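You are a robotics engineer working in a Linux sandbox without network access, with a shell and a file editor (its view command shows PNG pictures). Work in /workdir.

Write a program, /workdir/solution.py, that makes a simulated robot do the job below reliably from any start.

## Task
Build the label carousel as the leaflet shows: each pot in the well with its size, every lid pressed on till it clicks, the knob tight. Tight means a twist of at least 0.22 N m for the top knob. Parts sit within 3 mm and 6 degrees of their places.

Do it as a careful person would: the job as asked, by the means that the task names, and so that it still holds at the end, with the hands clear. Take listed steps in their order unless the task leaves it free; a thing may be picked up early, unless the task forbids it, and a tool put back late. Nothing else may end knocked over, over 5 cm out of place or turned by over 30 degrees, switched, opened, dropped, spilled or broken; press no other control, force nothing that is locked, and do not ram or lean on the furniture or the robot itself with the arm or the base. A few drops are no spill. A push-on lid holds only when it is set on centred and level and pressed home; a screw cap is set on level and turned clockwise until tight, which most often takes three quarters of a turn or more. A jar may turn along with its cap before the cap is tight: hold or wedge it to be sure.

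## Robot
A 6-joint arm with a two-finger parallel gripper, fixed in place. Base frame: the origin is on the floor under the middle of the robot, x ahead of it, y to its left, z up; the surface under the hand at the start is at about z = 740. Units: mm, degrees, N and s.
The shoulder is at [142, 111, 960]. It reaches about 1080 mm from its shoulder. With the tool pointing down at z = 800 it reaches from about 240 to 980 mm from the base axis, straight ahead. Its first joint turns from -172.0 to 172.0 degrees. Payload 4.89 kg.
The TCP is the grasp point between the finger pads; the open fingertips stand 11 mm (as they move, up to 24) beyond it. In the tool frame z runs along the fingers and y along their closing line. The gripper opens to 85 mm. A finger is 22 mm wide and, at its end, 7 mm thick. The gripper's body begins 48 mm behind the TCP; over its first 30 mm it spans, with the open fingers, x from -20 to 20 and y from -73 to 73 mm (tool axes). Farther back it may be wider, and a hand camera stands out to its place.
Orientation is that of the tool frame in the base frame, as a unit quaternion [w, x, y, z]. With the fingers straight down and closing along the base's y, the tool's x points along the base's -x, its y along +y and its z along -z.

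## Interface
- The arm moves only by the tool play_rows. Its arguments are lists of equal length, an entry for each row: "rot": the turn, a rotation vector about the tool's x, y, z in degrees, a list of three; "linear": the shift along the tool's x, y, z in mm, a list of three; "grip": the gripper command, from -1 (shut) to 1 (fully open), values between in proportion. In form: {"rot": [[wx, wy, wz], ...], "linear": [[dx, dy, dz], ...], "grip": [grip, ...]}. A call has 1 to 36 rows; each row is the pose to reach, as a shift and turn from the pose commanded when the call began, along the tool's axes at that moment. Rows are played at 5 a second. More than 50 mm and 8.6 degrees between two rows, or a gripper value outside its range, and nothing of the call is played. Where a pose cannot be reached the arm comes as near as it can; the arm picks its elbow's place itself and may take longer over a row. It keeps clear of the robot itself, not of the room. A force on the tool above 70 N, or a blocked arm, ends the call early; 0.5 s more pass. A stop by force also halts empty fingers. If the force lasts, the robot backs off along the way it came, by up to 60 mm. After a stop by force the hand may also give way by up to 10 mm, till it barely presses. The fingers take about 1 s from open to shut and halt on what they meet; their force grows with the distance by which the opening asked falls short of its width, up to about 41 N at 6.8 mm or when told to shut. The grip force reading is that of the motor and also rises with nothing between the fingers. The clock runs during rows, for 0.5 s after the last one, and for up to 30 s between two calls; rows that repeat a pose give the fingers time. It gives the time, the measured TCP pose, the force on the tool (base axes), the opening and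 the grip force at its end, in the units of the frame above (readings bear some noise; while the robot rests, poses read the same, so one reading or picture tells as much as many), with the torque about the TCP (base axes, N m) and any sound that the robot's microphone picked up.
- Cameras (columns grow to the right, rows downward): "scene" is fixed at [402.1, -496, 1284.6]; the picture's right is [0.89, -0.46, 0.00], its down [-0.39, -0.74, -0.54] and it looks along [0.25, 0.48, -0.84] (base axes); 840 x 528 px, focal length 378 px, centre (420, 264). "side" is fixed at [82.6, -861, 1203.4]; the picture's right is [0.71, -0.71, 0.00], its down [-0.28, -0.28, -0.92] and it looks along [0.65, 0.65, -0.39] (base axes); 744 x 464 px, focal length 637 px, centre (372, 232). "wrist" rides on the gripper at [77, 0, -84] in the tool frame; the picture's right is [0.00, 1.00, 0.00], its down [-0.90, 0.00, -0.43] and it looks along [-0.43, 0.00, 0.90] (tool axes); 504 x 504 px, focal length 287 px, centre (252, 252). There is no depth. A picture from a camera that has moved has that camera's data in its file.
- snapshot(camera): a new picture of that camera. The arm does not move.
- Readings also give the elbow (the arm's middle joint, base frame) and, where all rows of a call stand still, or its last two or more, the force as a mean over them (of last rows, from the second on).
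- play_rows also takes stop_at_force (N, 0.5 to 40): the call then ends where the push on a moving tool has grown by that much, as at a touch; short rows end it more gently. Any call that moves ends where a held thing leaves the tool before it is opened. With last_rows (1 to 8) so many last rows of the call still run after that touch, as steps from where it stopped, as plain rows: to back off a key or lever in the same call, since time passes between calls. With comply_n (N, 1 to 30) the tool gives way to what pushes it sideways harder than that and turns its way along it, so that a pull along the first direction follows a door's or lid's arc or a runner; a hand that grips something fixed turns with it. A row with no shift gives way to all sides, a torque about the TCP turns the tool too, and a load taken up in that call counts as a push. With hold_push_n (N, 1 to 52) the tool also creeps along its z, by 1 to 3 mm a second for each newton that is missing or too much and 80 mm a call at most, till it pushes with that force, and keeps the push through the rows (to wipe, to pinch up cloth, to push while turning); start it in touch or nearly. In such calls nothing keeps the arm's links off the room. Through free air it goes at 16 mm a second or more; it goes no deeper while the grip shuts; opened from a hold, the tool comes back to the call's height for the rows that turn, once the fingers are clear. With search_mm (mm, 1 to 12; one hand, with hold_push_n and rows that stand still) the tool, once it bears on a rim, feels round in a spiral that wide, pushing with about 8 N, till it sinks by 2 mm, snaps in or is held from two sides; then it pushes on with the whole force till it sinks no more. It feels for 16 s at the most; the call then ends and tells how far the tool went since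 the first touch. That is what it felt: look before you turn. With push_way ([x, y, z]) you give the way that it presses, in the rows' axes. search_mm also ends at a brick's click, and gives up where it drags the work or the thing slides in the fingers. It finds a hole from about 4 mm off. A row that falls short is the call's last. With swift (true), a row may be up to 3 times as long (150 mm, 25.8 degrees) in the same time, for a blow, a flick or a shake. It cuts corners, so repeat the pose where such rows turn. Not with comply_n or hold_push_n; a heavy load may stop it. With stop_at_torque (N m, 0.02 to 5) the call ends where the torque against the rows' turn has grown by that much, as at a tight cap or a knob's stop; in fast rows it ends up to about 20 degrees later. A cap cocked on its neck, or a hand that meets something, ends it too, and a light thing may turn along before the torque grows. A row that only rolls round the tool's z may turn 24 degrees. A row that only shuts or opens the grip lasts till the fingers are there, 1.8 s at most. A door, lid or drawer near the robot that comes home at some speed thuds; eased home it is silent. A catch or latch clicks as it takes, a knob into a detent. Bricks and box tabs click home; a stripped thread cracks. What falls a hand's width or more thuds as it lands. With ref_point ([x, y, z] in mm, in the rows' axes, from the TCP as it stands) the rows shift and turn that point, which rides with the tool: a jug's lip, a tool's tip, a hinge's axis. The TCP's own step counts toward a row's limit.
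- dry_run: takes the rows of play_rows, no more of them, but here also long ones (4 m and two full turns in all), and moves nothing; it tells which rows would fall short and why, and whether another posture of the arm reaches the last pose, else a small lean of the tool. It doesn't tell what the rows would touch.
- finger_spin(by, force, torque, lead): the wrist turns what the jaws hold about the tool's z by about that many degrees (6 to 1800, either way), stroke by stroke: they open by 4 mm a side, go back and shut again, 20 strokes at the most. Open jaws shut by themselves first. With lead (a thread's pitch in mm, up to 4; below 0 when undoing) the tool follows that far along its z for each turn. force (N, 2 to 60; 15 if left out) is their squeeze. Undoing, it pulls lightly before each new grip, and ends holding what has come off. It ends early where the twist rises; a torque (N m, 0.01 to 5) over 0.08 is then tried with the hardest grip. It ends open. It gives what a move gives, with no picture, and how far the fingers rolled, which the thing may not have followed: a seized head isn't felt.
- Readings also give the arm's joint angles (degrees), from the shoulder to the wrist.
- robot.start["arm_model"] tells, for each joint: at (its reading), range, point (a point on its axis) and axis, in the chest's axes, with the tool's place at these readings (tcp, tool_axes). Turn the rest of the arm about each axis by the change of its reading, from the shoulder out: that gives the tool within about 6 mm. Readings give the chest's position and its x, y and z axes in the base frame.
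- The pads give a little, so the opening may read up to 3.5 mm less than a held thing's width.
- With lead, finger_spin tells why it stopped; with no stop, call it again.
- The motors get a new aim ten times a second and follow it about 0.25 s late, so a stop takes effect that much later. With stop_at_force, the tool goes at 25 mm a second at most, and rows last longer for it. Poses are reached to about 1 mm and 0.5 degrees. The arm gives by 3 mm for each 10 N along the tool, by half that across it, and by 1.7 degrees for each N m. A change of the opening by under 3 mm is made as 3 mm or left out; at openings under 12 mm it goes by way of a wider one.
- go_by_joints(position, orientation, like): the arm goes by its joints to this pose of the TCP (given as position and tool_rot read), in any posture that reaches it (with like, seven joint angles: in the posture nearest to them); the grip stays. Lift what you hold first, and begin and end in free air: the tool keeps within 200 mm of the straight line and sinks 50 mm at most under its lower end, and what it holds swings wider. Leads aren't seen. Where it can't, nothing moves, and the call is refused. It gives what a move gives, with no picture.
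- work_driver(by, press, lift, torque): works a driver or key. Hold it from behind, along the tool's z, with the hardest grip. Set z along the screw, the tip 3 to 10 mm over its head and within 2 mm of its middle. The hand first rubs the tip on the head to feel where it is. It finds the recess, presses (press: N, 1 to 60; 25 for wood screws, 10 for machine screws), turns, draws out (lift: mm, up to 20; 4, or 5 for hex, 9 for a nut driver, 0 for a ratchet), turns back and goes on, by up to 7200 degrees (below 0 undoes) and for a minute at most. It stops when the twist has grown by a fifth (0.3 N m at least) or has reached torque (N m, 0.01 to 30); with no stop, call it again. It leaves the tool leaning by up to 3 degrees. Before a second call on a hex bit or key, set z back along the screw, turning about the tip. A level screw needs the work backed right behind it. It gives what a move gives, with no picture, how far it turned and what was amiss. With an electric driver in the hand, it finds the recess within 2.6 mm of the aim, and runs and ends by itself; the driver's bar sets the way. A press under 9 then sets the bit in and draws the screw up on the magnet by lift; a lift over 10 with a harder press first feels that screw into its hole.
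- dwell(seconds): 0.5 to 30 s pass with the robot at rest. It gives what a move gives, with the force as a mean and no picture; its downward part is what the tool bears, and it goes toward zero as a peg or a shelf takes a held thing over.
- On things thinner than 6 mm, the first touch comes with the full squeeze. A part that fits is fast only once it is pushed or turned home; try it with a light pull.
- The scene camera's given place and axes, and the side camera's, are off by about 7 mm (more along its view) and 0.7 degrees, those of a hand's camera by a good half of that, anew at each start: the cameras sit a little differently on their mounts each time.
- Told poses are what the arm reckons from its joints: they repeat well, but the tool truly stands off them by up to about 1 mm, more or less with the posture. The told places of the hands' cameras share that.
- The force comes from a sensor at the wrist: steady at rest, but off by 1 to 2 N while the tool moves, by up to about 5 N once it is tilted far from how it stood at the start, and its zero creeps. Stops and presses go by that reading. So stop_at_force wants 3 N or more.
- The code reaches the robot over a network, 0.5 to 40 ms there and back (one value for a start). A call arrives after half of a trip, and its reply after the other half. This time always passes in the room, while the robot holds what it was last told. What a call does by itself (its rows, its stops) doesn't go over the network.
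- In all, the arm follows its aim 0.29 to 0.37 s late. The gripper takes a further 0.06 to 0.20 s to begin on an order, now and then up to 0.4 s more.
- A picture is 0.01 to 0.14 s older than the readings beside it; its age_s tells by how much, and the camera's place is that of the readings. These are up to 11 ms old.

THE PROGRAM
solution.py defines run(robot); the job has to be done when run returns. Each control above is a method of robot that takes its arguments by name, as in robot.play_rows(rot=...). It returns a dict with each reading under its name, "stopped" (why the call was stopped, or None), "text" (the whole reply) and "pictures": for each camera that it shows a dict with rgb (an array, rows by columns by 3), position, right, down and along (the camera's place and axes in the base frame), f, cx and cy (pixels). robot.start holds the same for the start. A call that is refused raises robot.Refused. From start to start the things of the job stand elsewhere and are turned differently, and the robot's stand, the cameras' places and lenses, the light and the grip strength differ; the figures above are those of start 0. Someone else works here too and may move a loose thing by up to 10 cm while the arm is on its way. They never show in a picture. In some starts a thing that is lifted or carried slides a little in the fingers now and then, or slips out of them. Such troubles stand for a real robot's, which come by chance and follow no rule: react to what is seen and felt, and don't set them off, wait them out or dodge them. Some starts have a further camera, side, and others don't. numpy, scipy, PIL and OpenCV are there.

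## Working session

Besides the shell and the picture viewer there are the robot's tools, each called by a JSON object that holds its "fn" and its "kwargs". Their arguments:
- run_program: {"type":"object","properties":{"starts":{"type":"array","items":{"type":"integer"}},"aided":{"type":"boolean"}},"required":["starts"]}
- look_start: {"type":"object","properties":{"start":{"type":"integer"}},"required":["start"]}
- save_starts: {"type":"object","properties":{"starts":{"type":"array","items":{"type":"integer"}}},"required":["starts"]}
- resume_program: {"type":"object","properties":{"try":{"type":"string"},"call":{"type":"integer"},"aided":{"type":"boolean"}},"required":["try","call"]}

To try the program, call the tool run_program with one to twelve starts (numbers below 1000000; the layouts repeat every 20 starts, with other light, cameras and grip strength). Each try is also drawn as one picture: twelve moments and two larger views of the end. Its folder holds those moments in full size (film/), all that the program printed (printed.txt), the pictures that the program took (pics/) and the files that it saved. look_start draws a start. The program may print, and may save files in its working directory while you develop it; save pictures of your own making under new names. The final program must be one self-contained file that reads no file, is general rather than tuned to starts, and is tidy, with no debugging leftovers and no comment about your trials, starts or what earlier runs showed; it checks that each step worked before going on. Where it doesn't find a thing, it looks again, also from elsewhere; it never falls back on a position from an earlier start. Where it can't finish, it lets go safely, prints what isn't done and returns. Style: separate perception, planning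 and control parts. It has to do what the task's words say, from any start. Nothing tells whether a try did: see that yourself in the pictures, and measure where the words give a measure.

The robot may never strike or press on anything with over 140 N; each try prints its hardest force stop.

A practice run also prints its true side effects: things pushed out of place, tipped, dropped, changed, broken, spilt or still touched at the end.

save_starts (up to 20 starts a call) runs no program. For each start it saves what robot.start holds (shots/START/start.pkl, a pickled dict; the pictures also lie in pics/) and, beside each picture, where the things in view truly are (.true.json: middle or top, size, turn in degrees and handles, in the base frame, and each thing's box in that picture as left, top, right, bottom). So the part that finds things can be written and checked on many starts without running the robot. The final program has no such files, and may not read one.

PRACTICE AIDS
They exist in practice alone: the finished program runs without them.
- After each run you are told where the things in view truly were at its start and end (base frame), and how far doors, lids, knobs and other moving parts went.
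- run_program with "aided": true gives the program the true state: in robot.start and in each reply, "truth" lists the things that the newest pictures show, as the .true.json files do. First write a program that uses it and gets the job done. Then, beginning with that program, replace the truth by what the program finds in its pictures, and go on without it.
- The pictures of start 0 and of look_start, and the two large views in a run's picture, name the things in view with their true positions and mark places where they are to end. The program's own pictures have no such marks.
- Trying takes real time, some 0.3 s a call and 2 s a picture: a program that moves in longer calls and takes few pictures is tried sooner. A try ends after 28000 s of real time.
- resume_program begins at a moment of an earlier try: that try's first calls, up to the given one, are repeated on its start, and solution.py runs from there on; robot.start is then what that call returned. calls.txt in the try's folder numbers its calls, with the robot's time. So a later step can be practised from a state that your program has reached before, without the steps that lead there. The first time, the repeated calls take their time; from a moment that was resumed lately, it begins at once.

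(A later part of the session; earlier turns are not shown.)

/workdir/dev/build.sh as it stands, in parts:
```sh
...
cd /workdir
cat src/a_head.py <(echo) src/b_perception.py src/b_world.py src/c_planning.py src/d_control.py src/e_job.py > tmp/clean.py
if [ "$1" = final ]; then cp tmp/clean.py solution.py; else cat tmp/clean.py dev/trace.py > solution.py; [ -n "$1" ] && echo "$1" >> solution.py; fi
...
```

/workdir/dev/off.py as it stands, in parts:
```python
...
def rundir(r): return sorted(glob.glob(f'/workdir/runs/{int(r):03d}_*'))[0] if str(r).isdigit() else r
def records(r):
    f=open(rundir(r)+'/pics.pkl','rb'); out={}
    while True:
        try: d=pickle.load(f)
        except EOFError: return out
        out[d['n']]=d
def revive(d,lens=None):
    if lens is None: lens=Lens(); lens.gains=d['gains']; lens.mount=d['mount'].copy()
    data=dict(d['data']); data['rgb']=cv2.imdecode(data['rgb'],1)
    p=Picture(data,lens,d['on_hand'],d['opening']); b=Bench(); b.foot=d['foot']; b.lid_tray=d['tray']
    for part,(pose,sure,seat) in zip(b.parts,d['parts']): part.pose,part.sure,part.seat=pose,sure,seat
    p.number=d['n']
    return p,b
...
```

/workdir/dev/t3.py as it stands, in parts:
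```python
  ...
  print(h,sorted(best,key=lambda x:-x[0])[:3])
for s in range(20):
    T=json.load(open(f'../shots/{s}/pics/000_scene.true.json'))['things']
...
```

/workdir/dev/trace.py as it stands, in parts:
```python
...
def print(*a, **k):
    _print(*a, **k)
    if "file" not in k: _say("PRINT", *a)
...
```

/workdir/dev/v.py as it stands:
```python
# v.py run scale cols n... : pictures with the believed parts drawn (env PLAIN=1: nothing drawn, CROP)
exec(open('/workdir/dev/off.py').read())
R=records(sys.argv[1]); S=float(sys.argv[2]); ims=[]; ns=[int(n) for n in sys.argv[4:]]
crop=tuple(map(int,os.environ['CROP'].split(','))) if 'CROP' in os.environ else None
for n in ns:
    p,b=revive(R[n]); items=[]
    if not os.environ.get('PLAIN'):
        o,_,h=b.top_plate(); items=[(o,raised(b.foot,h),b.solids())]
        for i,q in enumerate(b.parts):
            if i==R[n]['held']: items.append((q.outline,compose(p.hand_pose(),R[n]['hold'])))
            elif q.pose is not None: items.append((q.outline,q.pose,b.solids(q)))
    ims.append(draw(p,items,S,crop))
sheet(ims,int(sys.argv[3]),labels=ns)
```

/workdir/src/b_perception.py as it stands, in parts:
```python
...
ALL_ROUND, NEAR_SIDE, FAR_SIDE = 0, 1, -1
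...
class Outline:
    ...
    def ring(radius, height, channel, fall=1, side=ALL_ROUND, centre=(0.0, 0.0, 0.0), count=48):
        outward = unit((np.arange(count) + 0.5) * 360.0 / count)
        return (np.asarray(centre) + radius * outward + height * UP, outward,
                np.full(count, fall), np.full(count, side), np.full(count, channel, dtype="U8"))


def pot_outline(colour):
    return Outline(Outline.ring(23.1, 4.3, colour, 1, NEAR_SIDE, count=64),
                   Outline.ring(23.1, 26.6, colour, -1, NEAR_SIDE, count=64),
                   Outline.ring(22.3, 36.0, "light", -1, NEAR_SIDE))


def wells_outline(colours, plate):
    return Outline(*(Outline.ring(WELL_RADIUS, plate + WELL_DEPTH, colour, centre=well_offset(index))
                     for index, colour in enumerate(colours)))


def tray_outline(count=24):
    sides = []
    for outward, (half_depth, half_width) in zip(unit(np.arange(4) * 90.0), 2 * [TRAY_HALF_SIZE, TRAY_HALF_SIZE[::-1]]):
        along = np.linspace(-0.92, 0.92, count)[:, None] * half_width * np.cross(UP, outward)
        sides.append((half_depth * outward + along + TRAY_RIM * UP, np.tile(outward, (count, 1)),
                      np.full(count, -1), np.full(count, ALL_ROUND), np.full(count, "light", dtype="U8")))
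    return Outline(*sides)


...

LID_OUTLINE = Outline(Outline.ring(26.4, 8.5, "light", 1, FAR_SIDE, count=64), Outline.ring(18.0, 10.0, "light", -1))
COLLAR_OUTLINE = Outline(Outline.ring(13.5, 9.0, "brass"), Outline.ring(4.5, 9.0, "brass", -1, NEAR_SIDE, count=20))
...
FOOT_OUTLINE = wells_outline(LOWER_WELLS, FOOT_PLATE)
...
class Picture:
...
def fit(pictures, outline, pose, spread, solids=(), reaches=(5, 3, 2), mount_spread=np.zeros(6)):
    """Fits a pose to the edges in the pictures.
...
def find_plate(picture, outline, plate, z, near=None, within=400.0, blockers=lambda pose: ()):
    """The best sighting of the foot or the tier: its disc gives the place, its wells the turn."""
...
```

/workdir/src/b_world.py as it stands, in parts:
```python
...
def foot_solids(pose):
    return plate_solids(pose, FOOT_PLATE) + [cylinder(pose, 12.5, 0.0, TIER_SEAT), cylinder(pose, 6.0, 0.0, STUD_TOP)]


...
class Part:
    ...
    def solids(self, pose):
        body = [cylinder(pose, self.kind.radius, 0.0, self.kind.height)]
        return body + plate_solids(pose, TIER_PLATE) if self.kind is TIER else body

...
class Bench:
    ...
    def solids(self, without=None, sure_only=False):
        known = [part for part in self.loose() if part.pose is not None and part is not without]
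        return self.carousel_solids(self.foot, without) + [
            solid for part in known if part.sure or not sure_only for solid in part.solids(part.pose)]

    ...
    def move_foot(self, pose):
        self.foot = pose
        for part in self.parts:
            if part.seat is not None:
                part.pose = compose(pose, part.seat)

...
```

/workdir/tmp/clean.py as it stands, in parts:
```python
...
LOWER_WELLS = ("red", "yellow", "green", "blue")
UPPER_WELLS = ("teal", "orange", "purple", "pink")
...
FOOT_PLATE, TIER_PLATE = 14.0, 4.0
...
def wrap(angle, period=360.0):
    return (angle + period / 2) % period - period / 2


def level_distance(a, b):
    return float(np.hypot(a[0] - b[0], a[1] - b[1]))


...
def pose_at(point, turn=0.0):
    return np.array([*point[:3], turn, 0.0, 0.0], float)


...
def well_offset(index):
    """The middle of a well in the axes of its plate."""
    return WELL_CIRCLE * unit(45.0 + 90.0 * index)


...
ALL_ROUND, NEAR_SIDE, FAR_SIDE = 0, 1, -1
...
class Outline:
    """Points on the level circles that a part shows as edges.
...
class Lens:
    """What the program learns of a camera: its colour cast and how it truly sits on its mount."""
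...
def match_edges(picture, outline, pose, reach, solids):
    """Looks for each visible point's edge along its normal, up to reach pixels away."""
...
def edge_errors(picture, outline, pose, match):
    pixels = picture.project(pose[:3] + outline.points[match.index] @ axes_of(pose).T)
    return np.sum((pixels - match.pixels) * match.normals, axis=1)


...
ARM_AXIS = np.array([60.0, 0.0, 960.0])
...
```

```bash
cd /workdir/runs/012_start0; grep -n -A52 "===== lid of the yellow" log.txt | cut -c1-210 | head -62; echo; cd ../012_start5; grep -A30 "===== lid of the green" log.txt | cut -c1-210 | head -34
```

```text
315:[149  228.3] ===== lid of the yellow pot
316-[150  231.3]   play n11  [ 653.5 -471.9  890.8   -3.7    0.2    0.2] F [-0.1, 0.09, -0.29] Tz -0.01 gap 85.0 0.2
317-[151  231.3]   snap wrist
318-[151  231.3] update unsure:  (0.1s)
319-[151  231.3] plan_grasp lid at [ 700.4 -475.7  741.8    0.     0.     0. ] -> [ 700.4 -475.7  765.    -3.9    0.     0. ] open 63.0 room 17.2 (0.1s)
320-[152  233.2]   play n5  [ 700.4 -475.4  785.9   -3.7    0.2    0.2] F [0.4, 0.39, -0.47] Tz 0.0 gap 63.3 0.0
321-[153  233.2]   snap wrist
322-[153  233.2] fit <measure> pics[151, 153] [ 700.5 -475.8  742.     0.    -0.1   -0.6] d[ 0.1 -0.2  0.2  0.  -0.1 -0.6] s0.97 (0.0s)
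323-[153  233.2] fit <measure> pics[151, 153] [ 699.8 -475.8  743.1    0.     0.     0. ] d[-0.7  0.1  0.   0.   0.   0. ] s0.97 (0.0s)
324-[153  233.2] fit <measure> pics[153] [ 699.8 -475.8  743.1    0.     0.     0. ] d[ 0. -0.  0.  0.  0.  0.] s0.99 (0.0s)
325-[154  235.7]   play n9 {'stop_at_force': 4.0} [ 700.2 -476.3  765.8   -4.     0.1   -0.1] F [0.22, 0.48, -0.28] Tz 0.02 gap 63.3 0.1
326-[155  237.9]   play n1  [ 700.3 -476.2  765.9   -4.     0.1   -0.1] F [0.22, 0.49, -0.08] Tz 0.02 gap 52.8 24.6
327-[156  237.9]   snap wrist
328-[156  237.9] fit <close_on> pics[156] [ 699.8 -476.8  743.1    0.     0.     0. ] d[-0.1 -1.   0.   0.   0.   0. ] s0.99 (0.0s)
329-[156  237.9] fit <pose_in_hand> pics[156] [  0.   -0.5 -23.3  -0.   -0.   -0.6] d[ 0.4 -0.  -0.5  0.   0.  -0.7] s1.00 (0.0s)
330-[156  237.9] close_on lid True hold [ -0.4  -0.5 -22.8  -0.   -0.1   0.1] (0.0s)
331-[157  241.2]   play n12  [ 597.3 -306.2  832.6   -4.    -0.    -0.1] F [-0.1, 0.2, -0.1] Tz 0.0 gap 52.8 24.0
332-[158  244.1]   play n11  [ 606.1 -180.7  824.5   -4.     0.1   -0.1] F [-0.04, 0.41, 0.39] Tz 0.01 gap 52.8 24.2
333-[159  244.1]   snap wrist
334-[159  244.1] fit <pose_in_hand> pics[159] [ -0.   -0.5 -23.3  -0.    0.   -0.5] d[-0.1  0.   0.1  0.   0.1  0.1] s0.92 (0.0s)
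335-[159  244.1] height_over 19.6 off [0.6 0.4] (0.0s)
336-[160  246.3]   play n10 {'stop_at_force': 4.0} [ 606.  -181.6  806.1   -4.     0.1   -0.1] F [-0.6, 0.2, 0.7] Tz 0.0 gap 52.8 24.8 stopped in row 9: the force on the tool changed by as much as was asked; th
337-[161  247.5]   play n2  [ 606.2 -181.7  805.8   -4.    -0.    -0.2] F [-1.0, 0.6, 4.5] Tz 0.0 gap 52.8 25.3
338-[161  247.5] height_over 0.9 off [ 0.8 -0.6] (0.0s)
339-[161  247.5] height_over 0.9 off [ 0.8 -0.6] (0.0s)
340-[161  247.5] height_over 0.9 off [ 0.8 -0.6] (0.0s)
341-[162  249.0]   play n1  [ 606.2 -181.7  806.    -4.     0.1   -0.1] F [-0.19, 0.52, 0.76] Tz 0.01 gap 62.6 0.0
342-[163  250.3]   play n3  [ 606.1 -181.4  823.4   -4.     0.1   -0.1] F [-0.34, 0.86, -0.49] Tz -0.02 gap 62.6 0.1
343-[164  251.6]   play n1  [ 606.1 -181.4  823.4   -4.     0.1   -0.1] F [-0.2, 1.02, -0.51] Tz -0.02 gap 31.8 0.0
344-[165  253.4]   play n8 {'stop_at_force': 4.0} [ 605.3 -181.9  817.5   -4.     0.1   -0.1] F [0.1, 0.3, 1.5] Tz 0.01 gap 31.8 0.1 stopped in row 6: the force on the tool changed by as much as was asked; the 
345-[166  256.4]   play n8 {'hold_push_n': 26.0} [ 605.6 -182.1  815.6   -3.9    0.1   -0.2] F [-4.18, 2.39, 22.68] Tz 0.02 gap 30.4 8.2 heard: snap
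346-[167  257.5]   play n2  [ 605.2 -181.9  816.8   -4.    -0.    -0.3] F [0.3, -0.4, 4.3] Tz 0.01 gap 28.3 1.0
347-[168  258.3]   play n3  [ 605.5 -180.8  828.5   -4.    -0.1    0.5] F [-0.1, 0.46, -0.51] Tz 0.01 gap 32.5 1.0 stopped in row 3: the held thing left the tool; the commanded pose is now the measured one
348-[168  258.3] PRINT lid of the yellow pot: the move was stopped (stopped in row 3: the held thing left the tool; the commanded pose is now the measured one)
349-[169  260.4]   play n7  [ 583.1 -219.6  909.6   -4.    -0.2    0.1] F [-0.44, 0.59, -0.14] Tz -0.01 gap 31.8 0.1
350-[170  260.4]   snap wrist
351-[170  260.4] fit <track_carousel> pics[170] [ 638.7 -223.6  739.1   -4.     0.     0. ] d[-1.9 -0.3  0.  -0.1  0.   0. ] s0.73 (0.0s)
352-[171  261.9]   play n4  [ 558.6 -179.   932.9   -4.    -0.2    0.1] F [-0.29, 0.79, 0.05] Tz -0.01 gap 31.8 0.1
353-[172  261.9]   snap wrist
354-[172  261.9] update unsure:  (0.1s)
355-[172  261.9] plan_grasp lid at [ 603.7 -181.8  783.    -4.    -0.1   -0.2] -> [ 603.7 -181.7  806.1   -4.    -0.1   -0.2] open 63.0 room 6.7 (0.1s)
356-[173  264.2]   play n7  [ 603.5 -181.8  827.1   -3.9    0.1   -0.3] F [0.12, 0.13, -0.28] Tz 0.02 gap 63.3 0.0
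357-[174  264.2]   snap wrist
358-[174  264.2] fit <measure> pics[172, 174] [ 605.3 -181.8  780.9   -4.    -0.1   -0.6] d[ 1.6 -0.1 -2.1  0.  -0.  -0.4] s0.98 (0.0s)
359-[174  264.2] fit <measure> pics[172, 174] [ 605.2 -181.8  780.9   -4.     0.     0. ] d[-0.1  0.   0.   0.   0.   0. ] s0.98 (0.0s)
360-[174  264.2] fit <measure> pics[174] [ 605.3 -181.8  780.9   -4.     0.     0. ] d[ 0.1 -0.   0.   0.   0.   0. ] s1.00 (0.0s)
361-[175  266.8]   play n9 {'stop_at_force': 4.0} [ 604.7 -181.5  804.1   -3.9    0.1   -0.3] F [0.01, 0.35, 0.48] Tz 0.02 gap 63.3 0.1
362-[176  268.8]   play n1  [ 604.7 -181.5  804.3   -3.9    0.1   -0.3] F [0.03, 0.31, 0.71] Tz 0.01 gap 52.8 24.7
363-[177  268.8]   snap wrist
364-[177  268.8] fit <close_on> pics[177] [ 605.6 -182.1  780.9   -4.     0.     0. ] d[ 0.3 -0.3  0.   0.   0.   0. ] s1.00 (0.0s)
365-[177  268.8] fit <pose_in_hand> pics[177] [  0.4  -0.5 -22.9  -0.   -0.2  -0.5] d[-0.5  0.   0.7  0.  -0.1 -0.8] s1.00 (0.0s)
366-[177  268.8] close_on lid True hold [  0.9  -0.5 -23.6  -0.   -0.1   0.3] (0.0s)
367-[178  271.1]   play n8  [ 601.5 -180.5  825.7   -3.9    0.1   -0.3] F [0.13, 0.06, -0.24] Tz 0.01 gap 52.8 25.1

[108  163.4] ===== lid of the green pot
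[109  166.1]   play n10  [630.5 405.9 892.4  88.3  -0.1   0.2] F [0.49, -0.1, -0.35] Tz 0.01 gap 85.1 0.0
[110  166.1]   snap wrist
[110  166.1] update unsure:  (0.1s)
[110  166.1] plan_grasp lid at [631.9 454.4 741.9   0.    0.    0. ] -> [631.9 454.4 765.1  88.    0.    0. ] open 63.0 room 16.9 (0.1s)
[111  168.0]   play n5  [632.4 454.2 786.5  87.9  -0.2  -0.2] F [0.16, 0.64, -0.34] Tz 0.02 gap 63.3 0.0
[112  168.0]   snap wrist
[112  168.0] fit <measure> pics[110, 112] [632.  454.5 742.4   0.    0.8  -0.3] d[ 0.1  0.1  0.5  0.   0.8 -0.3] s0.97 (0.0s)
[112  168.0] fit <measure> pics[110, 112] [631.9 453.4 743.9   0.    0.    0. ] d[-0.1 -1.   0.   0.   0.   0. ] s0.97 (0.0s)
[112  168.0] fit <measure> pics[112] [631.9 453.5 743.9   0.    0.    0. ] d[0. 0. 0. 0. 0. 0.] s1.00 (0.0s)
[113  170.5]   play n9 {'stop_at_force': 4.0} [632.4 453.1 767.5  87.9  -0.1  -0.1] F [0.13, 0.0, 0.09] Tz 0.03 gap 63.3 0.1
[114  172.4]   play n1  [632.4 453.1 767.7  87.9  -0.2  -0.2] F [0.03, 0.01, 0.26] Tz 0.03 gap 52.4 32.0
[115  172.4]   snap wrist
[115  172.4] fit <close_on> pics[115] [632.6 453.8 743.9   0.    0.    0. ] d[0.7 0.3 0.  0.  0.  0. ] s1.00 (0.0s)
[115  172.4] fit <pose_in_hand> pics[115] [  1.6  -0.3 -24.9  -0.    0.2  -1.4] d[ 1.1 -0.  -1.2  0.   0.  -1.3] s1.00 (0.0s)
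[115  172.4] close_on lid True hold [  0.6  -0.3 -23.7  -0.    0.2  -0.1] (0.1s)
[116  176.2]   play n15  [413.5 463.4 826.7  87.9  -0.2  -0.2] F [-0.17, -0.24, -0.42] Tz 0.02 gap 52.4 32.3
[117  176.2]   snap wrist
[117  176.2] fit <pose_in_hand> pics[117] [  1.2  -0.4 -24.4  -0.    0.1  -0.9] d[-0.4 -0.   0.5  0.  -0.1  0.5] s0.97 (0.0s)
[117  176.2] height_over 20.1 off [0.2 0.3] (0.0s)
[118  178.4]   play n10 {'stop_at_force': 4.0} [413.4 463.4 807.6  87.9  -0.   -0.2] F [0.5, -0.1, 1.0] Tz 0.0 gap 52.4 32.6 stopped in row 9: the force on the tool changed by as much as was asked; the commande
[119  179.5]   play n2  [413.7 463.5 807.3  87.9  -0.   -0.2] F [0.1, -0.5, 6.5] Tz 0.0 gap 52.4 32.0
[119  179.5] height_over 0.7 off [0.4 0.5] (0.0s)
[119  179.5] height_over 0.7 off [0.4 0.5] (0.0s)
[119  179.5] height_over 0.7 off [0.4 0.5] (0.0s)
[120  181.2]   play n1  [413.6 463.5 807.5  87.9  -0.   -0.2] F [0.47, 0.08, 0.04] Tz 0.01 gap 63.3 0.0
[121  182.4]   play n3  [413.7 463.3 824.   87.9  -0.   -0.2] F [0.06, 0.09, -0.38] Tz 0.0 gap 63.3 0.1
[122  183.9]   play n1  [413.7 463.3 824.   87.9  -0.   -0.2] F [0.34, 0.01, -0.63] Tz 0.01 gap 32.5 0.0
[123  185.7]   play n8 {'stop_at_force': 4.0} [413.8 463.5 817.4  87.9  -0.   -0.2] F [-0.3, 0.6, 0.7] Tz 0.01 gap 32.5 0.0 stopped in row 6: the force on the tool changed by as much as was asked; the commanded
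[124  188.0]   play n8 {'hold_push_n': 26.0} [414.3 464.  815.5  87.8   0.1   0.1] F [-2.5, -1.91, 21.2] Tz 0.01 gap 30.5 8.6 heard: snap
[125  189.0]   play n2  [414.  464.  816.2  87.8   0.    0.2] F [1.1, 0.5, 4.5] Tz 0.0 gap 28.8 1.5
```

```bash
cd /workdir/dev; grep -h -E "track_carousel|^.{13}inspect" ../runs/012_start0/log.txt | cut -c1-150 | head -20; CROP=110,110,394,394 python v.py 12 2 3 41 111 148 170 153 159 2>&1 | tail -1; grep -n "snap wrist" ../runs/012_start0/log.txt | awk '{print $1,$2}' | tr -d '[]' | head -0; python - <<'E'
exec(open('off.py').read())
print(sorted(records(12))[:70])
E
```

```text
[ 42   68.8] fit <track_carousel> pics[42] [ 640.7 -223.2  739.1   -3.8    0.     0. ] d[ 0.6 -0.1  0.   0.1  0.   0. ] s0.89 (0.0s)
[ 42   68.8] inspect blue pot seat [ 38.7 -39.9  14.    0.    0.    0. ] off [-0.9 -0.3] (0.1s)
[ 57   91.0] fit <track_carousel> pics[57] [ 640.1 -223.1  739.1   -4.1    0.     0. ] d[-0.6  0.1  0.  -0.3  0.   0. ] s0.71 (0.0s)
[ 57   91.0] inspect green pot seat [-39.5 -39.1  14.    0.    0.    0. ] off [0.1 0.5] (0.1s)
[ 73  115.5] fit <track_carousel> pics[73] [ 640.7 -223.   739.1   -3.8    0.     0. ] d[0.6 0.  0.  0.3 0.  0. ] s0.76 (0.0s)
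[ 73  115.5] inspect red pot seat [39.5 39.2 14.  -0.   0.   0. ] off [-0.1 -0.3] (0.1s)
[ 88  137.3] fit <track_carousel> pics[88] [ 639.6 -223.1  739.1   -3.7    0.     0. ] d[-1.1 -0.1  0.   0.1  0.   0. ] s0.53 (0.0s)
[ 88  137.3] inspect yellow pot seat [-38.3  39.2  14.   -0.    0.    0. ] off [ 1.3 -0.4] (0.1s)
[108  167.0] fit <track_carousel> pics[108] [ 640.4 -223.2  739.1   -3.8    0.     0. ] d[ 0.8 -0.1  0.  -0.1  0.   0. ] s0.57 (0.0s)
[108  167.0] inspect lid seat [ 38.7 -40.1  43.   -0.    0.    0. ] off [-0.  -0.2] (0.1s)
[128  196.2] fit <track_carousel> pics[128] [ 638.4 -223.8  739.1   -3.6    0.     0. ] d[-1.9 -0.5  0.   0.2  0.   0. ] s0.53 (0.0s)
[128  196.2] inspect lid seat [-36.7 -39.3  43.   -0.    0.    0. ] off [ 2.8 -0.2] (0.1s)
[149  228.3] fit <track_carousel> pics[149] [ 640.6 -223.3  739.1   -3.9    0.     0. ] d[ 2.1  0.5  0.  -0.3  0.   0. ] s0.60 (0.0s)
[149  228.3] inspect lid seat [38.8 38.7 43.  -0.   0.   0. ] off [-0.7 -0.5] (0.1s)
[170  260.4] fit <track_carousel> pics[170] [ 638.7 -223.6  739.1   -4.     0.     0. ] d[-1.9 -0.3  0.  -0.1  0.   0. ] s0.73 (0.0s)
[194  296.3] fit <track_carousel> pics[194] [ 638.4 -223.5  739.1   -3.9    0.     0. ] d[-0.3  0.1  0.   0.1  0.   0. ] s0.70 (0.0s)
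[218  330.3] fit <track_carousel> pics[218] [ 638.5 -223.5  739.1   -4.1    0.     0. ] d[ 0.1  0.   0.  -0.2  0.   0. ] s0.68 (0.0s)
[242  365.6] fit <track_carousel> pics[242] [ 638.7 -223.4  739.1   -3.9    0.     0. ] d[0.2 0.1 0.  0.1 0.  0. ] s0.70 (0.0s)
[266  400.4] fit <track_carousel> pics[266] [ 638.8 -223.6  739.1   -3.9    0.     0. ] d[ 0.1 -0.2  0.   0.1  0.   0. ] s0.71 (0.0s)
[290  435.8] fit <track_carousel> pics[290] [ 638.7 -223.7  739.1   -4.     0.     0. ] d[-0.1 -0.   0.  -0.2  0.   0. ] s0.71 (0.0s)
KeyError: 41
[3, 5, 8, 10, 12, 14, 16, 18, 20, 22, 24, 26, 28, 30, 33, 36, 42, 44, 46, 49, 51, 57, 59, 61, 64, 67, 73, 75, 77, 80, 82, 88, 90, 92, 95, 97, 108, 110, 112, 115, 117, 128, 130, 132, 135, 138, 149, 151, 153, 156, 159, 170, 172, 174, 177, 179, 194, 196, 198, 201, 203, 218, 220, 222, 225, 227, 242, 244, 246, 249]
```

```bash
cd /workdir/dev; CROP=110,110,394,394 python v.py 12 2 3 42 88 128 170 153 159
```

```text
(no output)
```

View /workdir/tmp/a.png

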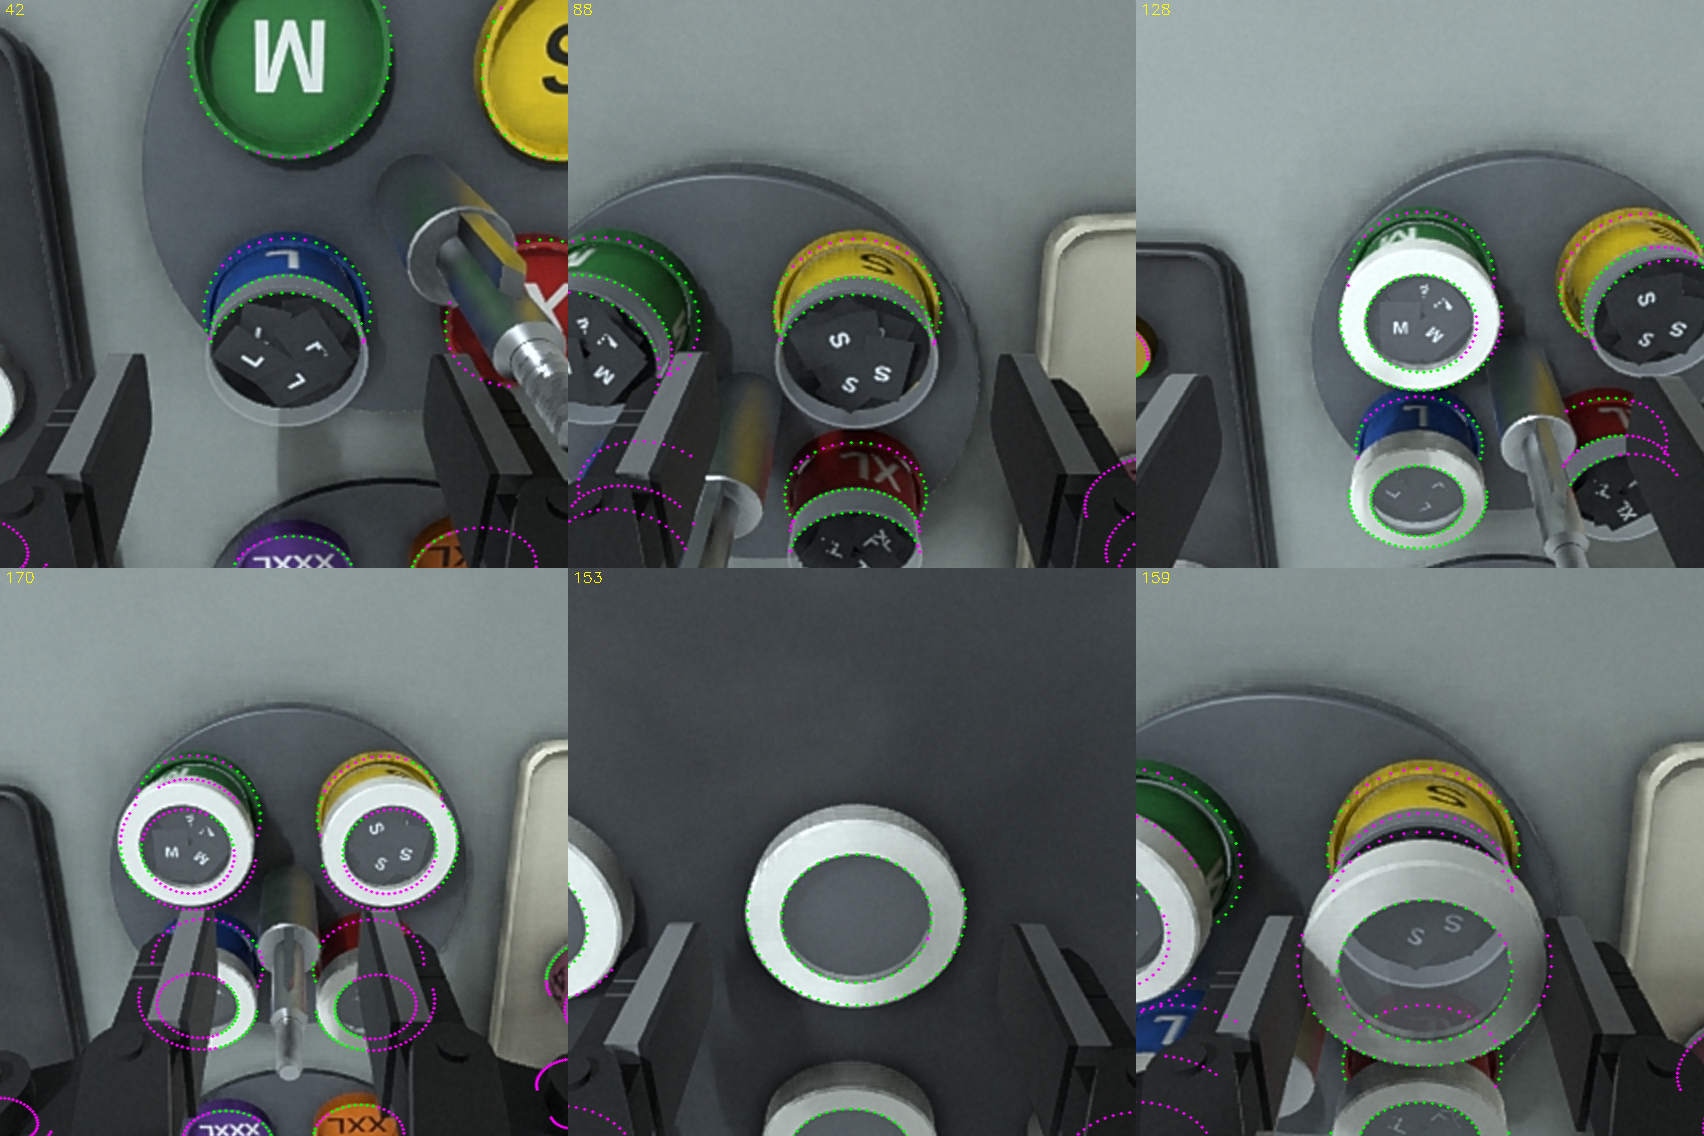

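```bash
cd /workdir/dev; cat > bundle.py <<'E'
exec(open('/workdir/dev/off.py').read())
import re
from scipy.sparse import lil_matrix
def mk(fam,v,colour=None):
    R=Outline.ring
    if fam in('foot','tier'):
        cols,pl=(LOWER_WELLS,FOOT_PLATE) if fam=='foot' else (UPPER_WELLS,TIER_PLATE)
        return Outline(*[r for i,c in enumerate(cols) for r in (R(v[0],pl+v[1],c,centre=well_offset(i)),R(v[2],pl+v[3],c,1,NEAR_SIDE,well_offset(i)))])
    if fam=='lid': return Outline(R(v[0],v[1],'light',1,FAR_SIDE,count=64),R(v[2],v[3],'light',-1,NEAR_SIDE),R(v[4],v[5],'light',-1,FAR_SIDE),R(v[6],v[7],'light',1,NEAR_SIDE))
    if fam=='pot': return Outline(R(v[0],v[1],colour,1,NEAR_SIDE,count=64),R(v[2],v[3],colour,-1,NEAR_SIDE,count=64),R(v[4],v[5],'light',-1,NEAR_SIDE))
    if fam=='collar': return Outline(R(v[0],v[1],'brass'),R(v[2],v[3],'brass',-1,NEAR_SIDE,count=20))
    if fam=='knob': return Outline(R(v[0],v[1],'light',-1,FAR_SIDE,count=64),R(v[2],v[3],'light',-1,NEAR_SIDE,count=64))
V0=dict(foot=[27.2,8,27.2,0],lid=[26.4,8.5,18,10,18,10,26.4,0.5],pot=[23.1,4.3,23.1,26.6,22.3,36],collar=[13.5,9,4.5,9],knob=[17,21,17,2])
runs=sys.argv[1:]
obs=[]; objs=[]; lenses=[]
for ri,r in enumerate(runs):
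    d=rundir(r) if r.isdigit() else '/workdir/runs/'+r; R=records(d); log=open(d+'/log.txt').read()
    last=R[max(R)]; lens=Lens(); lens.gains=last['gains']; lens.mount=last['mount'].copy(); lenses.append(lens)
    cal=eval(re.findall(r'<calibrate> pics(\[.*?\])',log)[-1]); foot=R[min(n for n in R if n>max(cal))]['foot']
    objs.append(dict(fam='foot',pose=foot.copy(),run=ri,level=0,colour=None))
    for n in cal: obs.append((revive(R[n],lens)[0],len(objs)-1,foot_solids(foot)))
    seen=set()
    for m in re.finditer(r'plan_grasp (.*?) at .*?\n(?:.*\n){2}.*?<measure> pics(\[.*?\]) \[(.*?)\]',log):
        name,ns,pose=m[1].split(),eval(m[2]),np.array(m[3].split(),float)
        if abs(pose[2]-744)>4 or name[-1]=='tier': continue
        objs.append(dict(fam=name[-1],pose=pose_at(pose),run=ri,level=4,colour=name[0]))
        for n in ns:
            p,b=revive(R[n],lens); obs.append((p,len(objs)-1,[s for s in b.solids(sure_only=True) if level_distance(s,pose)>15]))
fams=[f for f in V0 if any(o['fam']==f for o in objs)]
x=[];pr=[];ix={}
def add(k,v,s): ix[k]=slice(len(x),len(x)+len(v)); x.extend(v); pr.extend(s)
for f in fams: add(f,V0[f],[1]*len(V0[f]))
for ri,l in enumerate(lenses): add(('m',ri),list(l.mount),[4,4,4,.7,.7,.7]); add(('z',ri),[740.],[.7])
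for i,o in enumerate(objs): add(('o',i),list(o['pose'][[0,1,3]]),[5,5,3 if o['fam']=='foot' else 1e-3])
x0=np.array(x);pr=np.array(pr)
def state(x,p,i):
    o=objs[i]; p.lens.mount=x[ix['m',o['run']]]; a=x[ix['o',i]]
    return mk(o['fam'],x[ix[o['fam']]],o['colour']),pose_at([a[0],a[1],x[ix['z',o['run']]][0]+o['level']],a[2])
x=x0.copy()
for reach in (2.5,2,1.5):
    M=[match_edges(p,*state(x,p,i),reach,s) for p,i,s in obs]
    def res(x): return np.concatenate([edge_errors(p,*state(x,p,i),m) for (p,i,s),m in zip(obs,M)]+[(x-x0)/pr*.3])
    S=lil_matrix((len(res(x)),len(x)),dtype=int); k=0
    for (p,i,s),m in zip(obs,M):
        o=objs[i]
        for key in (o['fam'],('m',o['run']),('z',o['run']),('o',i)): S[k:k+len(m.index),ix[key]]=1
        k+=len(m.index)
    for j in range(len(x)): S[k+j,j]=1
    x=least_squares(res,x,loss='soft_l1',f_scale=.4,jac_sparsity=S,x_scale=pr,max_nfev=25).x
for f in fams:
    rings={}
    for (p,i,s),m in zip(obs,M):
        if objs[i]['fam']!=f: continue
        o,pose=state(x,p,i); e=edge_errors(p,o,pose,m); sh=match_edges(p,o,pose,1.5,s)
        key=np.round(o.points[:,2],3)+o.side*1000+o.fall*100
        for kk in np.unique(key): rings.setdefault(kk,[]).append(e[key[m.index]==kk])
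    print(f,x[ix[f]],{float(round(k,1)):(len(np.concatenate(v)),round(float(np.std(np.concatenate(v))),2)) for k,v in rings.items()})
for ri in range(len(runs)): print(runs[ri],x[ix['m',ri]],x0[ix['m',ri]],x[ix['z',ri]])
E
time python bundle.py 012_start0 012_start2 012_start5
```

```text
foot [27.49  7.22 26.66 -0.03] {121.2: (3712, 0.43), 1114.0: (1488, 0.54)}
lid [25.89  9.68 17.68 10.39 17.57 10.69 25.66 -0.33] {-1089.3: (536, 0.4), -890.3: (755, 0.23), 910.4: (422, 0.19), 1099.7: (369, 0.36)}
pot [22.84  3.93 22.92 26.2  21.94 35.18] {926.2: (540, 0.32), 935.2: (487, 0.31), 1103.9: (646, 0.45)}
012_start0 [-1.57  2.18  1.47  0.17  0.19 -0.19] [-1.51  2.48  1.61  0.21  0.18 -0.19] [739.42]
012_start2 [-3.65  2.83  2.33 -0.25  0.16 -0.14] [-3.32  3.22  2.49 -0.2   0.1  -0.13] [739.89]
012_start5 [ 0.93 -0.85 -5.66  0.04  0.42  0.21] [ 1.02 -0.62 -5.45  0.05  0.4   0.21] [740.2]
real	0m14.695s
user	0m14.251s
sys	0m0.620s
```

```bash
cd /workdir/src; python - <<'E'
s=open('b_perception.py').read()
a=s.index('def pot_outline'); b=s.index('def tray_outline')
s=s[:a]+'''def pot_outline(colour):
    return Outline(Outline.ring(22.85, 4.0, colour, 1, NEAR_SIDE, count=64),
                   Outline.ring(22.9, 26.2, colour, -1, NEAR_SIDE, count=64),
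                   Outline.ring(22.0, 35.2, "light", -1, NEAR_SIDE))


def wells_outline(colours, plate):
    rings = []
    for index, colour in enumerate(colours):
        rings += [Outline.ring(27.5, plate + 7.2, colour, 1, ALL_ROUND, well_offset(index)),
                  Outline.ring(26.7, plate, colour, 1, NEAR_SIDE, well_offset(index))]
    return Outline(*rings)


'''+s[b:]
s=s.replace('''LID_OUTLINE = Outline(Outline.ring(26.4, 8.5, "light", 1, FAR_SIDE, count=64), Outline.ring(18.0, 10.0, "light", -1))''','''LID_OUTLINE = Outline(Outline.ring(25.9, 9.7, "light", 1, FAR_SIDE, count=64), Outline.ring(17.6, 10.5, "light", -1),
                      Outline.ring(25.7, -0.3, "light", 1, NEAR_SIDE, count=32))''')
open('b_perception.py','w').write(s)
E
cd ../dev; cat > t4.py <<'E'
exec(open('off.py').read())
import re
for r in sys.argv[1:]:
    d='/workdir/runs/'+r; R=records(d); log=open(d+'/log.txt').read()
    cal=eval(re.findall(r'<calibrate> pics(\[.*?\])',log)[-1])
    lens=Lens(); lens.gains=R[max(R)]['gains']; P=[revive(R[n],lens)[0] for n in cal]
    f=fit(P,FOOT_OUTLINE,R[cal[-1]]['foot'],(10,10,2,5,0,0),foot_solids(R[cal[-1]]['foot']),(12,8,4,2,2),mount_spread=(4,4,4,.7,.7,.7)); print(r,f,lens.mount)
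    for n in [int(n) for n in re.findall(r'<track_carousel> pics\[(\d+)\]',log)][:10]:
        p,b=revive(R[n],lens); b.move_foot(f.pose); out=[]
        for reaches in ((5,3,2),(3,2)):
            s=fit([p],FOOT_OUTLINE,b.foot,(2,2,0,2,0,0),b.solids(sure_only=True),reaches); out.append(f"{(s.pose-f.pose)[[0,1,3]]} {s.support:.2f}")
        print('  ',n,*out)
E
python t4.py 012_start0 012_start2 012_start5; python - <<'E'
import cv2
E
sed -i 's/^for s in range(20)/for s in range(20)/' t1.py; cat > t1.py <<'E'
exec(open('off.py').read())
for s in range(20):
    T=json.load(open(f'../shots/{s}/pics/000_scene.true.json'))['things']; out=[]
    for cam in ('scene','side'):
        p=Picture(pickle.load(open(f'../shots/{s}/start.pkl','rb'))['pictures'][cam],Lens())
        r=find_plate(p,FOOT_OUTLINE,14,740,ARM_AXIS,1000,foot_solids)
        out.append('None' if r is None else f"{np.hypot(*(r.pose[:2]-T[0]['centre'][:2])):.0f} {wrap(r.pose[3]-T[0]['yaw']-90):.0f} s{r.support:.2f}")
    print(s,' | '.join(out),end=' ;; ')
E
python t1.py
```

```text
012_start0 Sighting(pose=array([ 640.06, -223.09,  739.6 ,   -3.86,    0.  ,    0.  ]), support=0.9167812929848693) [-1.48  2.16  1.11  0.16  0.17 -0.2 ]
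   42 [ 0.35 -0.12  0.06] 0.90 [ 0.35 -0.13  0.05] 0.89
   57 [-0.05  0.02 -0.2 ] 0.82 [-0.04  0.02 -0.21] 0.82
   73 [ 0.21  0.05 -0.01] 0.83 [ 0.2   0.05 -0.  ] 0.83
   88 [-0.05 -0.11  0.1 ] 0.77 [-0.05 -0.12  0.1 ] 0.77
   108 [-0.05 -0.01  0.02] 0.76 [-0.04 -0.01  0.02] 0.75
   128 [-0.2  -0.35 -0.01] 0.74 [-0.18 -0.34 -0.02] 0.73
   149 [ 0.43 -0.33 -0.16] 0.72 [ 0.42 -0.33 -0.15] 0.73
   170 [-0.27 -0.42 -0.07] 0.77 [-0.27 -0.38 -0.06] 0.76
   194 [-0.39 -0.4  -0.02] 0.76 [-0.39 -0.4  -0.03] 0.76
   218 [-0.29 -0.26 -0.11] 0.75 [-0.29 -0.27 -0.1 ] 0.75
012_start2 Sighting(pose=array([ 590.51, -388.91,  740.1 ,   -1.73,    0.  ,    0.  ]), support=0.900067521944632) [-3.52  2.86  2.04 -0.26  0.13 -0.13]
   42 [-0.12 -0.12  0.01] 0.87 [-0.13 -0.13  0.01] 0.87
   59 [-0.29 -0.05 -0.07] 0.76 [-0.27 -0.05 -0.07] 0.77
   75 [ 0.06 -0.21  0.03] 0.79 [ 0.05 -0.2   0.03] 0.79
   90 [-0.27  0.01  0.06] 0.79 [-0.27  0.01  0.04] 0.78
   110 [0.03 0.07 0.  ] 0.71 [0.03 0.07 0.01] 0.70
   130 [-0.46 -0.04 -0.03] 0.72 [-0.47 -0.04 -0.03] 0.71
   150 [ 0.09  0.07 -0.04] 0.73 [ 0.09  0.08 -0.04] 0.73
   171 [-0.51 -0.08 -0.02] 0.73 [-0.5  -0.08  0.  ] 0.71
   195 [-0.4   0.12 -0.  ] 0.71 [-0.38  0.13  0.  ] 0.71
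   219 [-0.17 -0.14 -0.05] 0.76 [-0.17 -0.13 -0.03] 0.77
012_start5 Sighting(pose=array([375.13, 503.66, 740.31,  87.96,   0.  ,   0.  ]), support=0.9041095890410958) [ 1.04 -0.73 -5.82  0.05  0.39  0.22]
   42 [-0.05  0.05  0.03] 0.87 [-0.04  0.05  0.03] 0.87
   57 [ 0.23 -0.04 -0.13] 0.79 [ 0.23 -0.05 -0.13] 0.79
   73 [ 0.05 -0.14 -0.02] 0.82 [ 0.04 -0.14 -0.01] 0.83
   88 [-0.09 -0.51  0.05] 0.75 [-0.09 -0.5   0.05] 0.74
   108 [-0.09  0.26  0.14] 0.74 [-0.08  0.26  0.15] 0.75
   128 [ 0.18 -0.66 -0.12] 0.76 [ 0.18 -0.65 -0.1 ] 0.77
   152 [-0.01 -0.38  0.14] 0.76 [-0.03 -0.36  0.15] 0.76
   176 [ 0.14 -0.43  0.02] 0.76 [ 0.12 -0.43  0.03] 0.76
   200 [ 0.27 -0.41  0.1 ] 0.74 [ 0.26 -0.41  0.1 ] 0.74
   226 [ 0.32 -0.27  0.08] 0.76 [ 0.32 -0.27  0.08] 0.76
0 3 0 s0.99 | 1 0 s0.84 ;; 1 2 -1 s0.99 | 10 -1 s0.80 ;; 2 4 1 s0.85 | 7 0 s1.00 ;; 3 8 -0 s0.83 | 14 0 s0.73 ;; 4 8 -0 s0.80 | 4 0 s0.82 ;; 5 4 -0 s0.97 | 4 0 s0.76 ;; 6 3 -1 s0.96 | 14 -0 s0.76 ;; 7 4 1 s0.98 | 16 1 s0.85 ;; 8 10 -1 s0.94 | 9 -0 s0.88 ;; 9 6 -0 s0.94 | 8 0 s0.82 ;; 10 9 0 s0.82 | 7 -0 s1.00 ;; 11 13 0 s0.98 | 2 0 s0.85 ;; 12 5 -1 s0.93 | 5 0 s0.85 ;; 13 5 1 s0.98 | 6 0 s0.82 ;; 14 None | 10 -0 s0.83 ;; 15 6 -1 s1.00 | 9 -1 s0.84 ;; 16 16 -1 s0.99 | 10 -0 s0.76 ;; 17 7 1 s1.00 | 5 -0 s0.84 ;; 18 7 -0 s0.92 | 6 0 s0.99 ;; 19 3 -0 s0.91 | 9 0 s0.89 ;; 
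```

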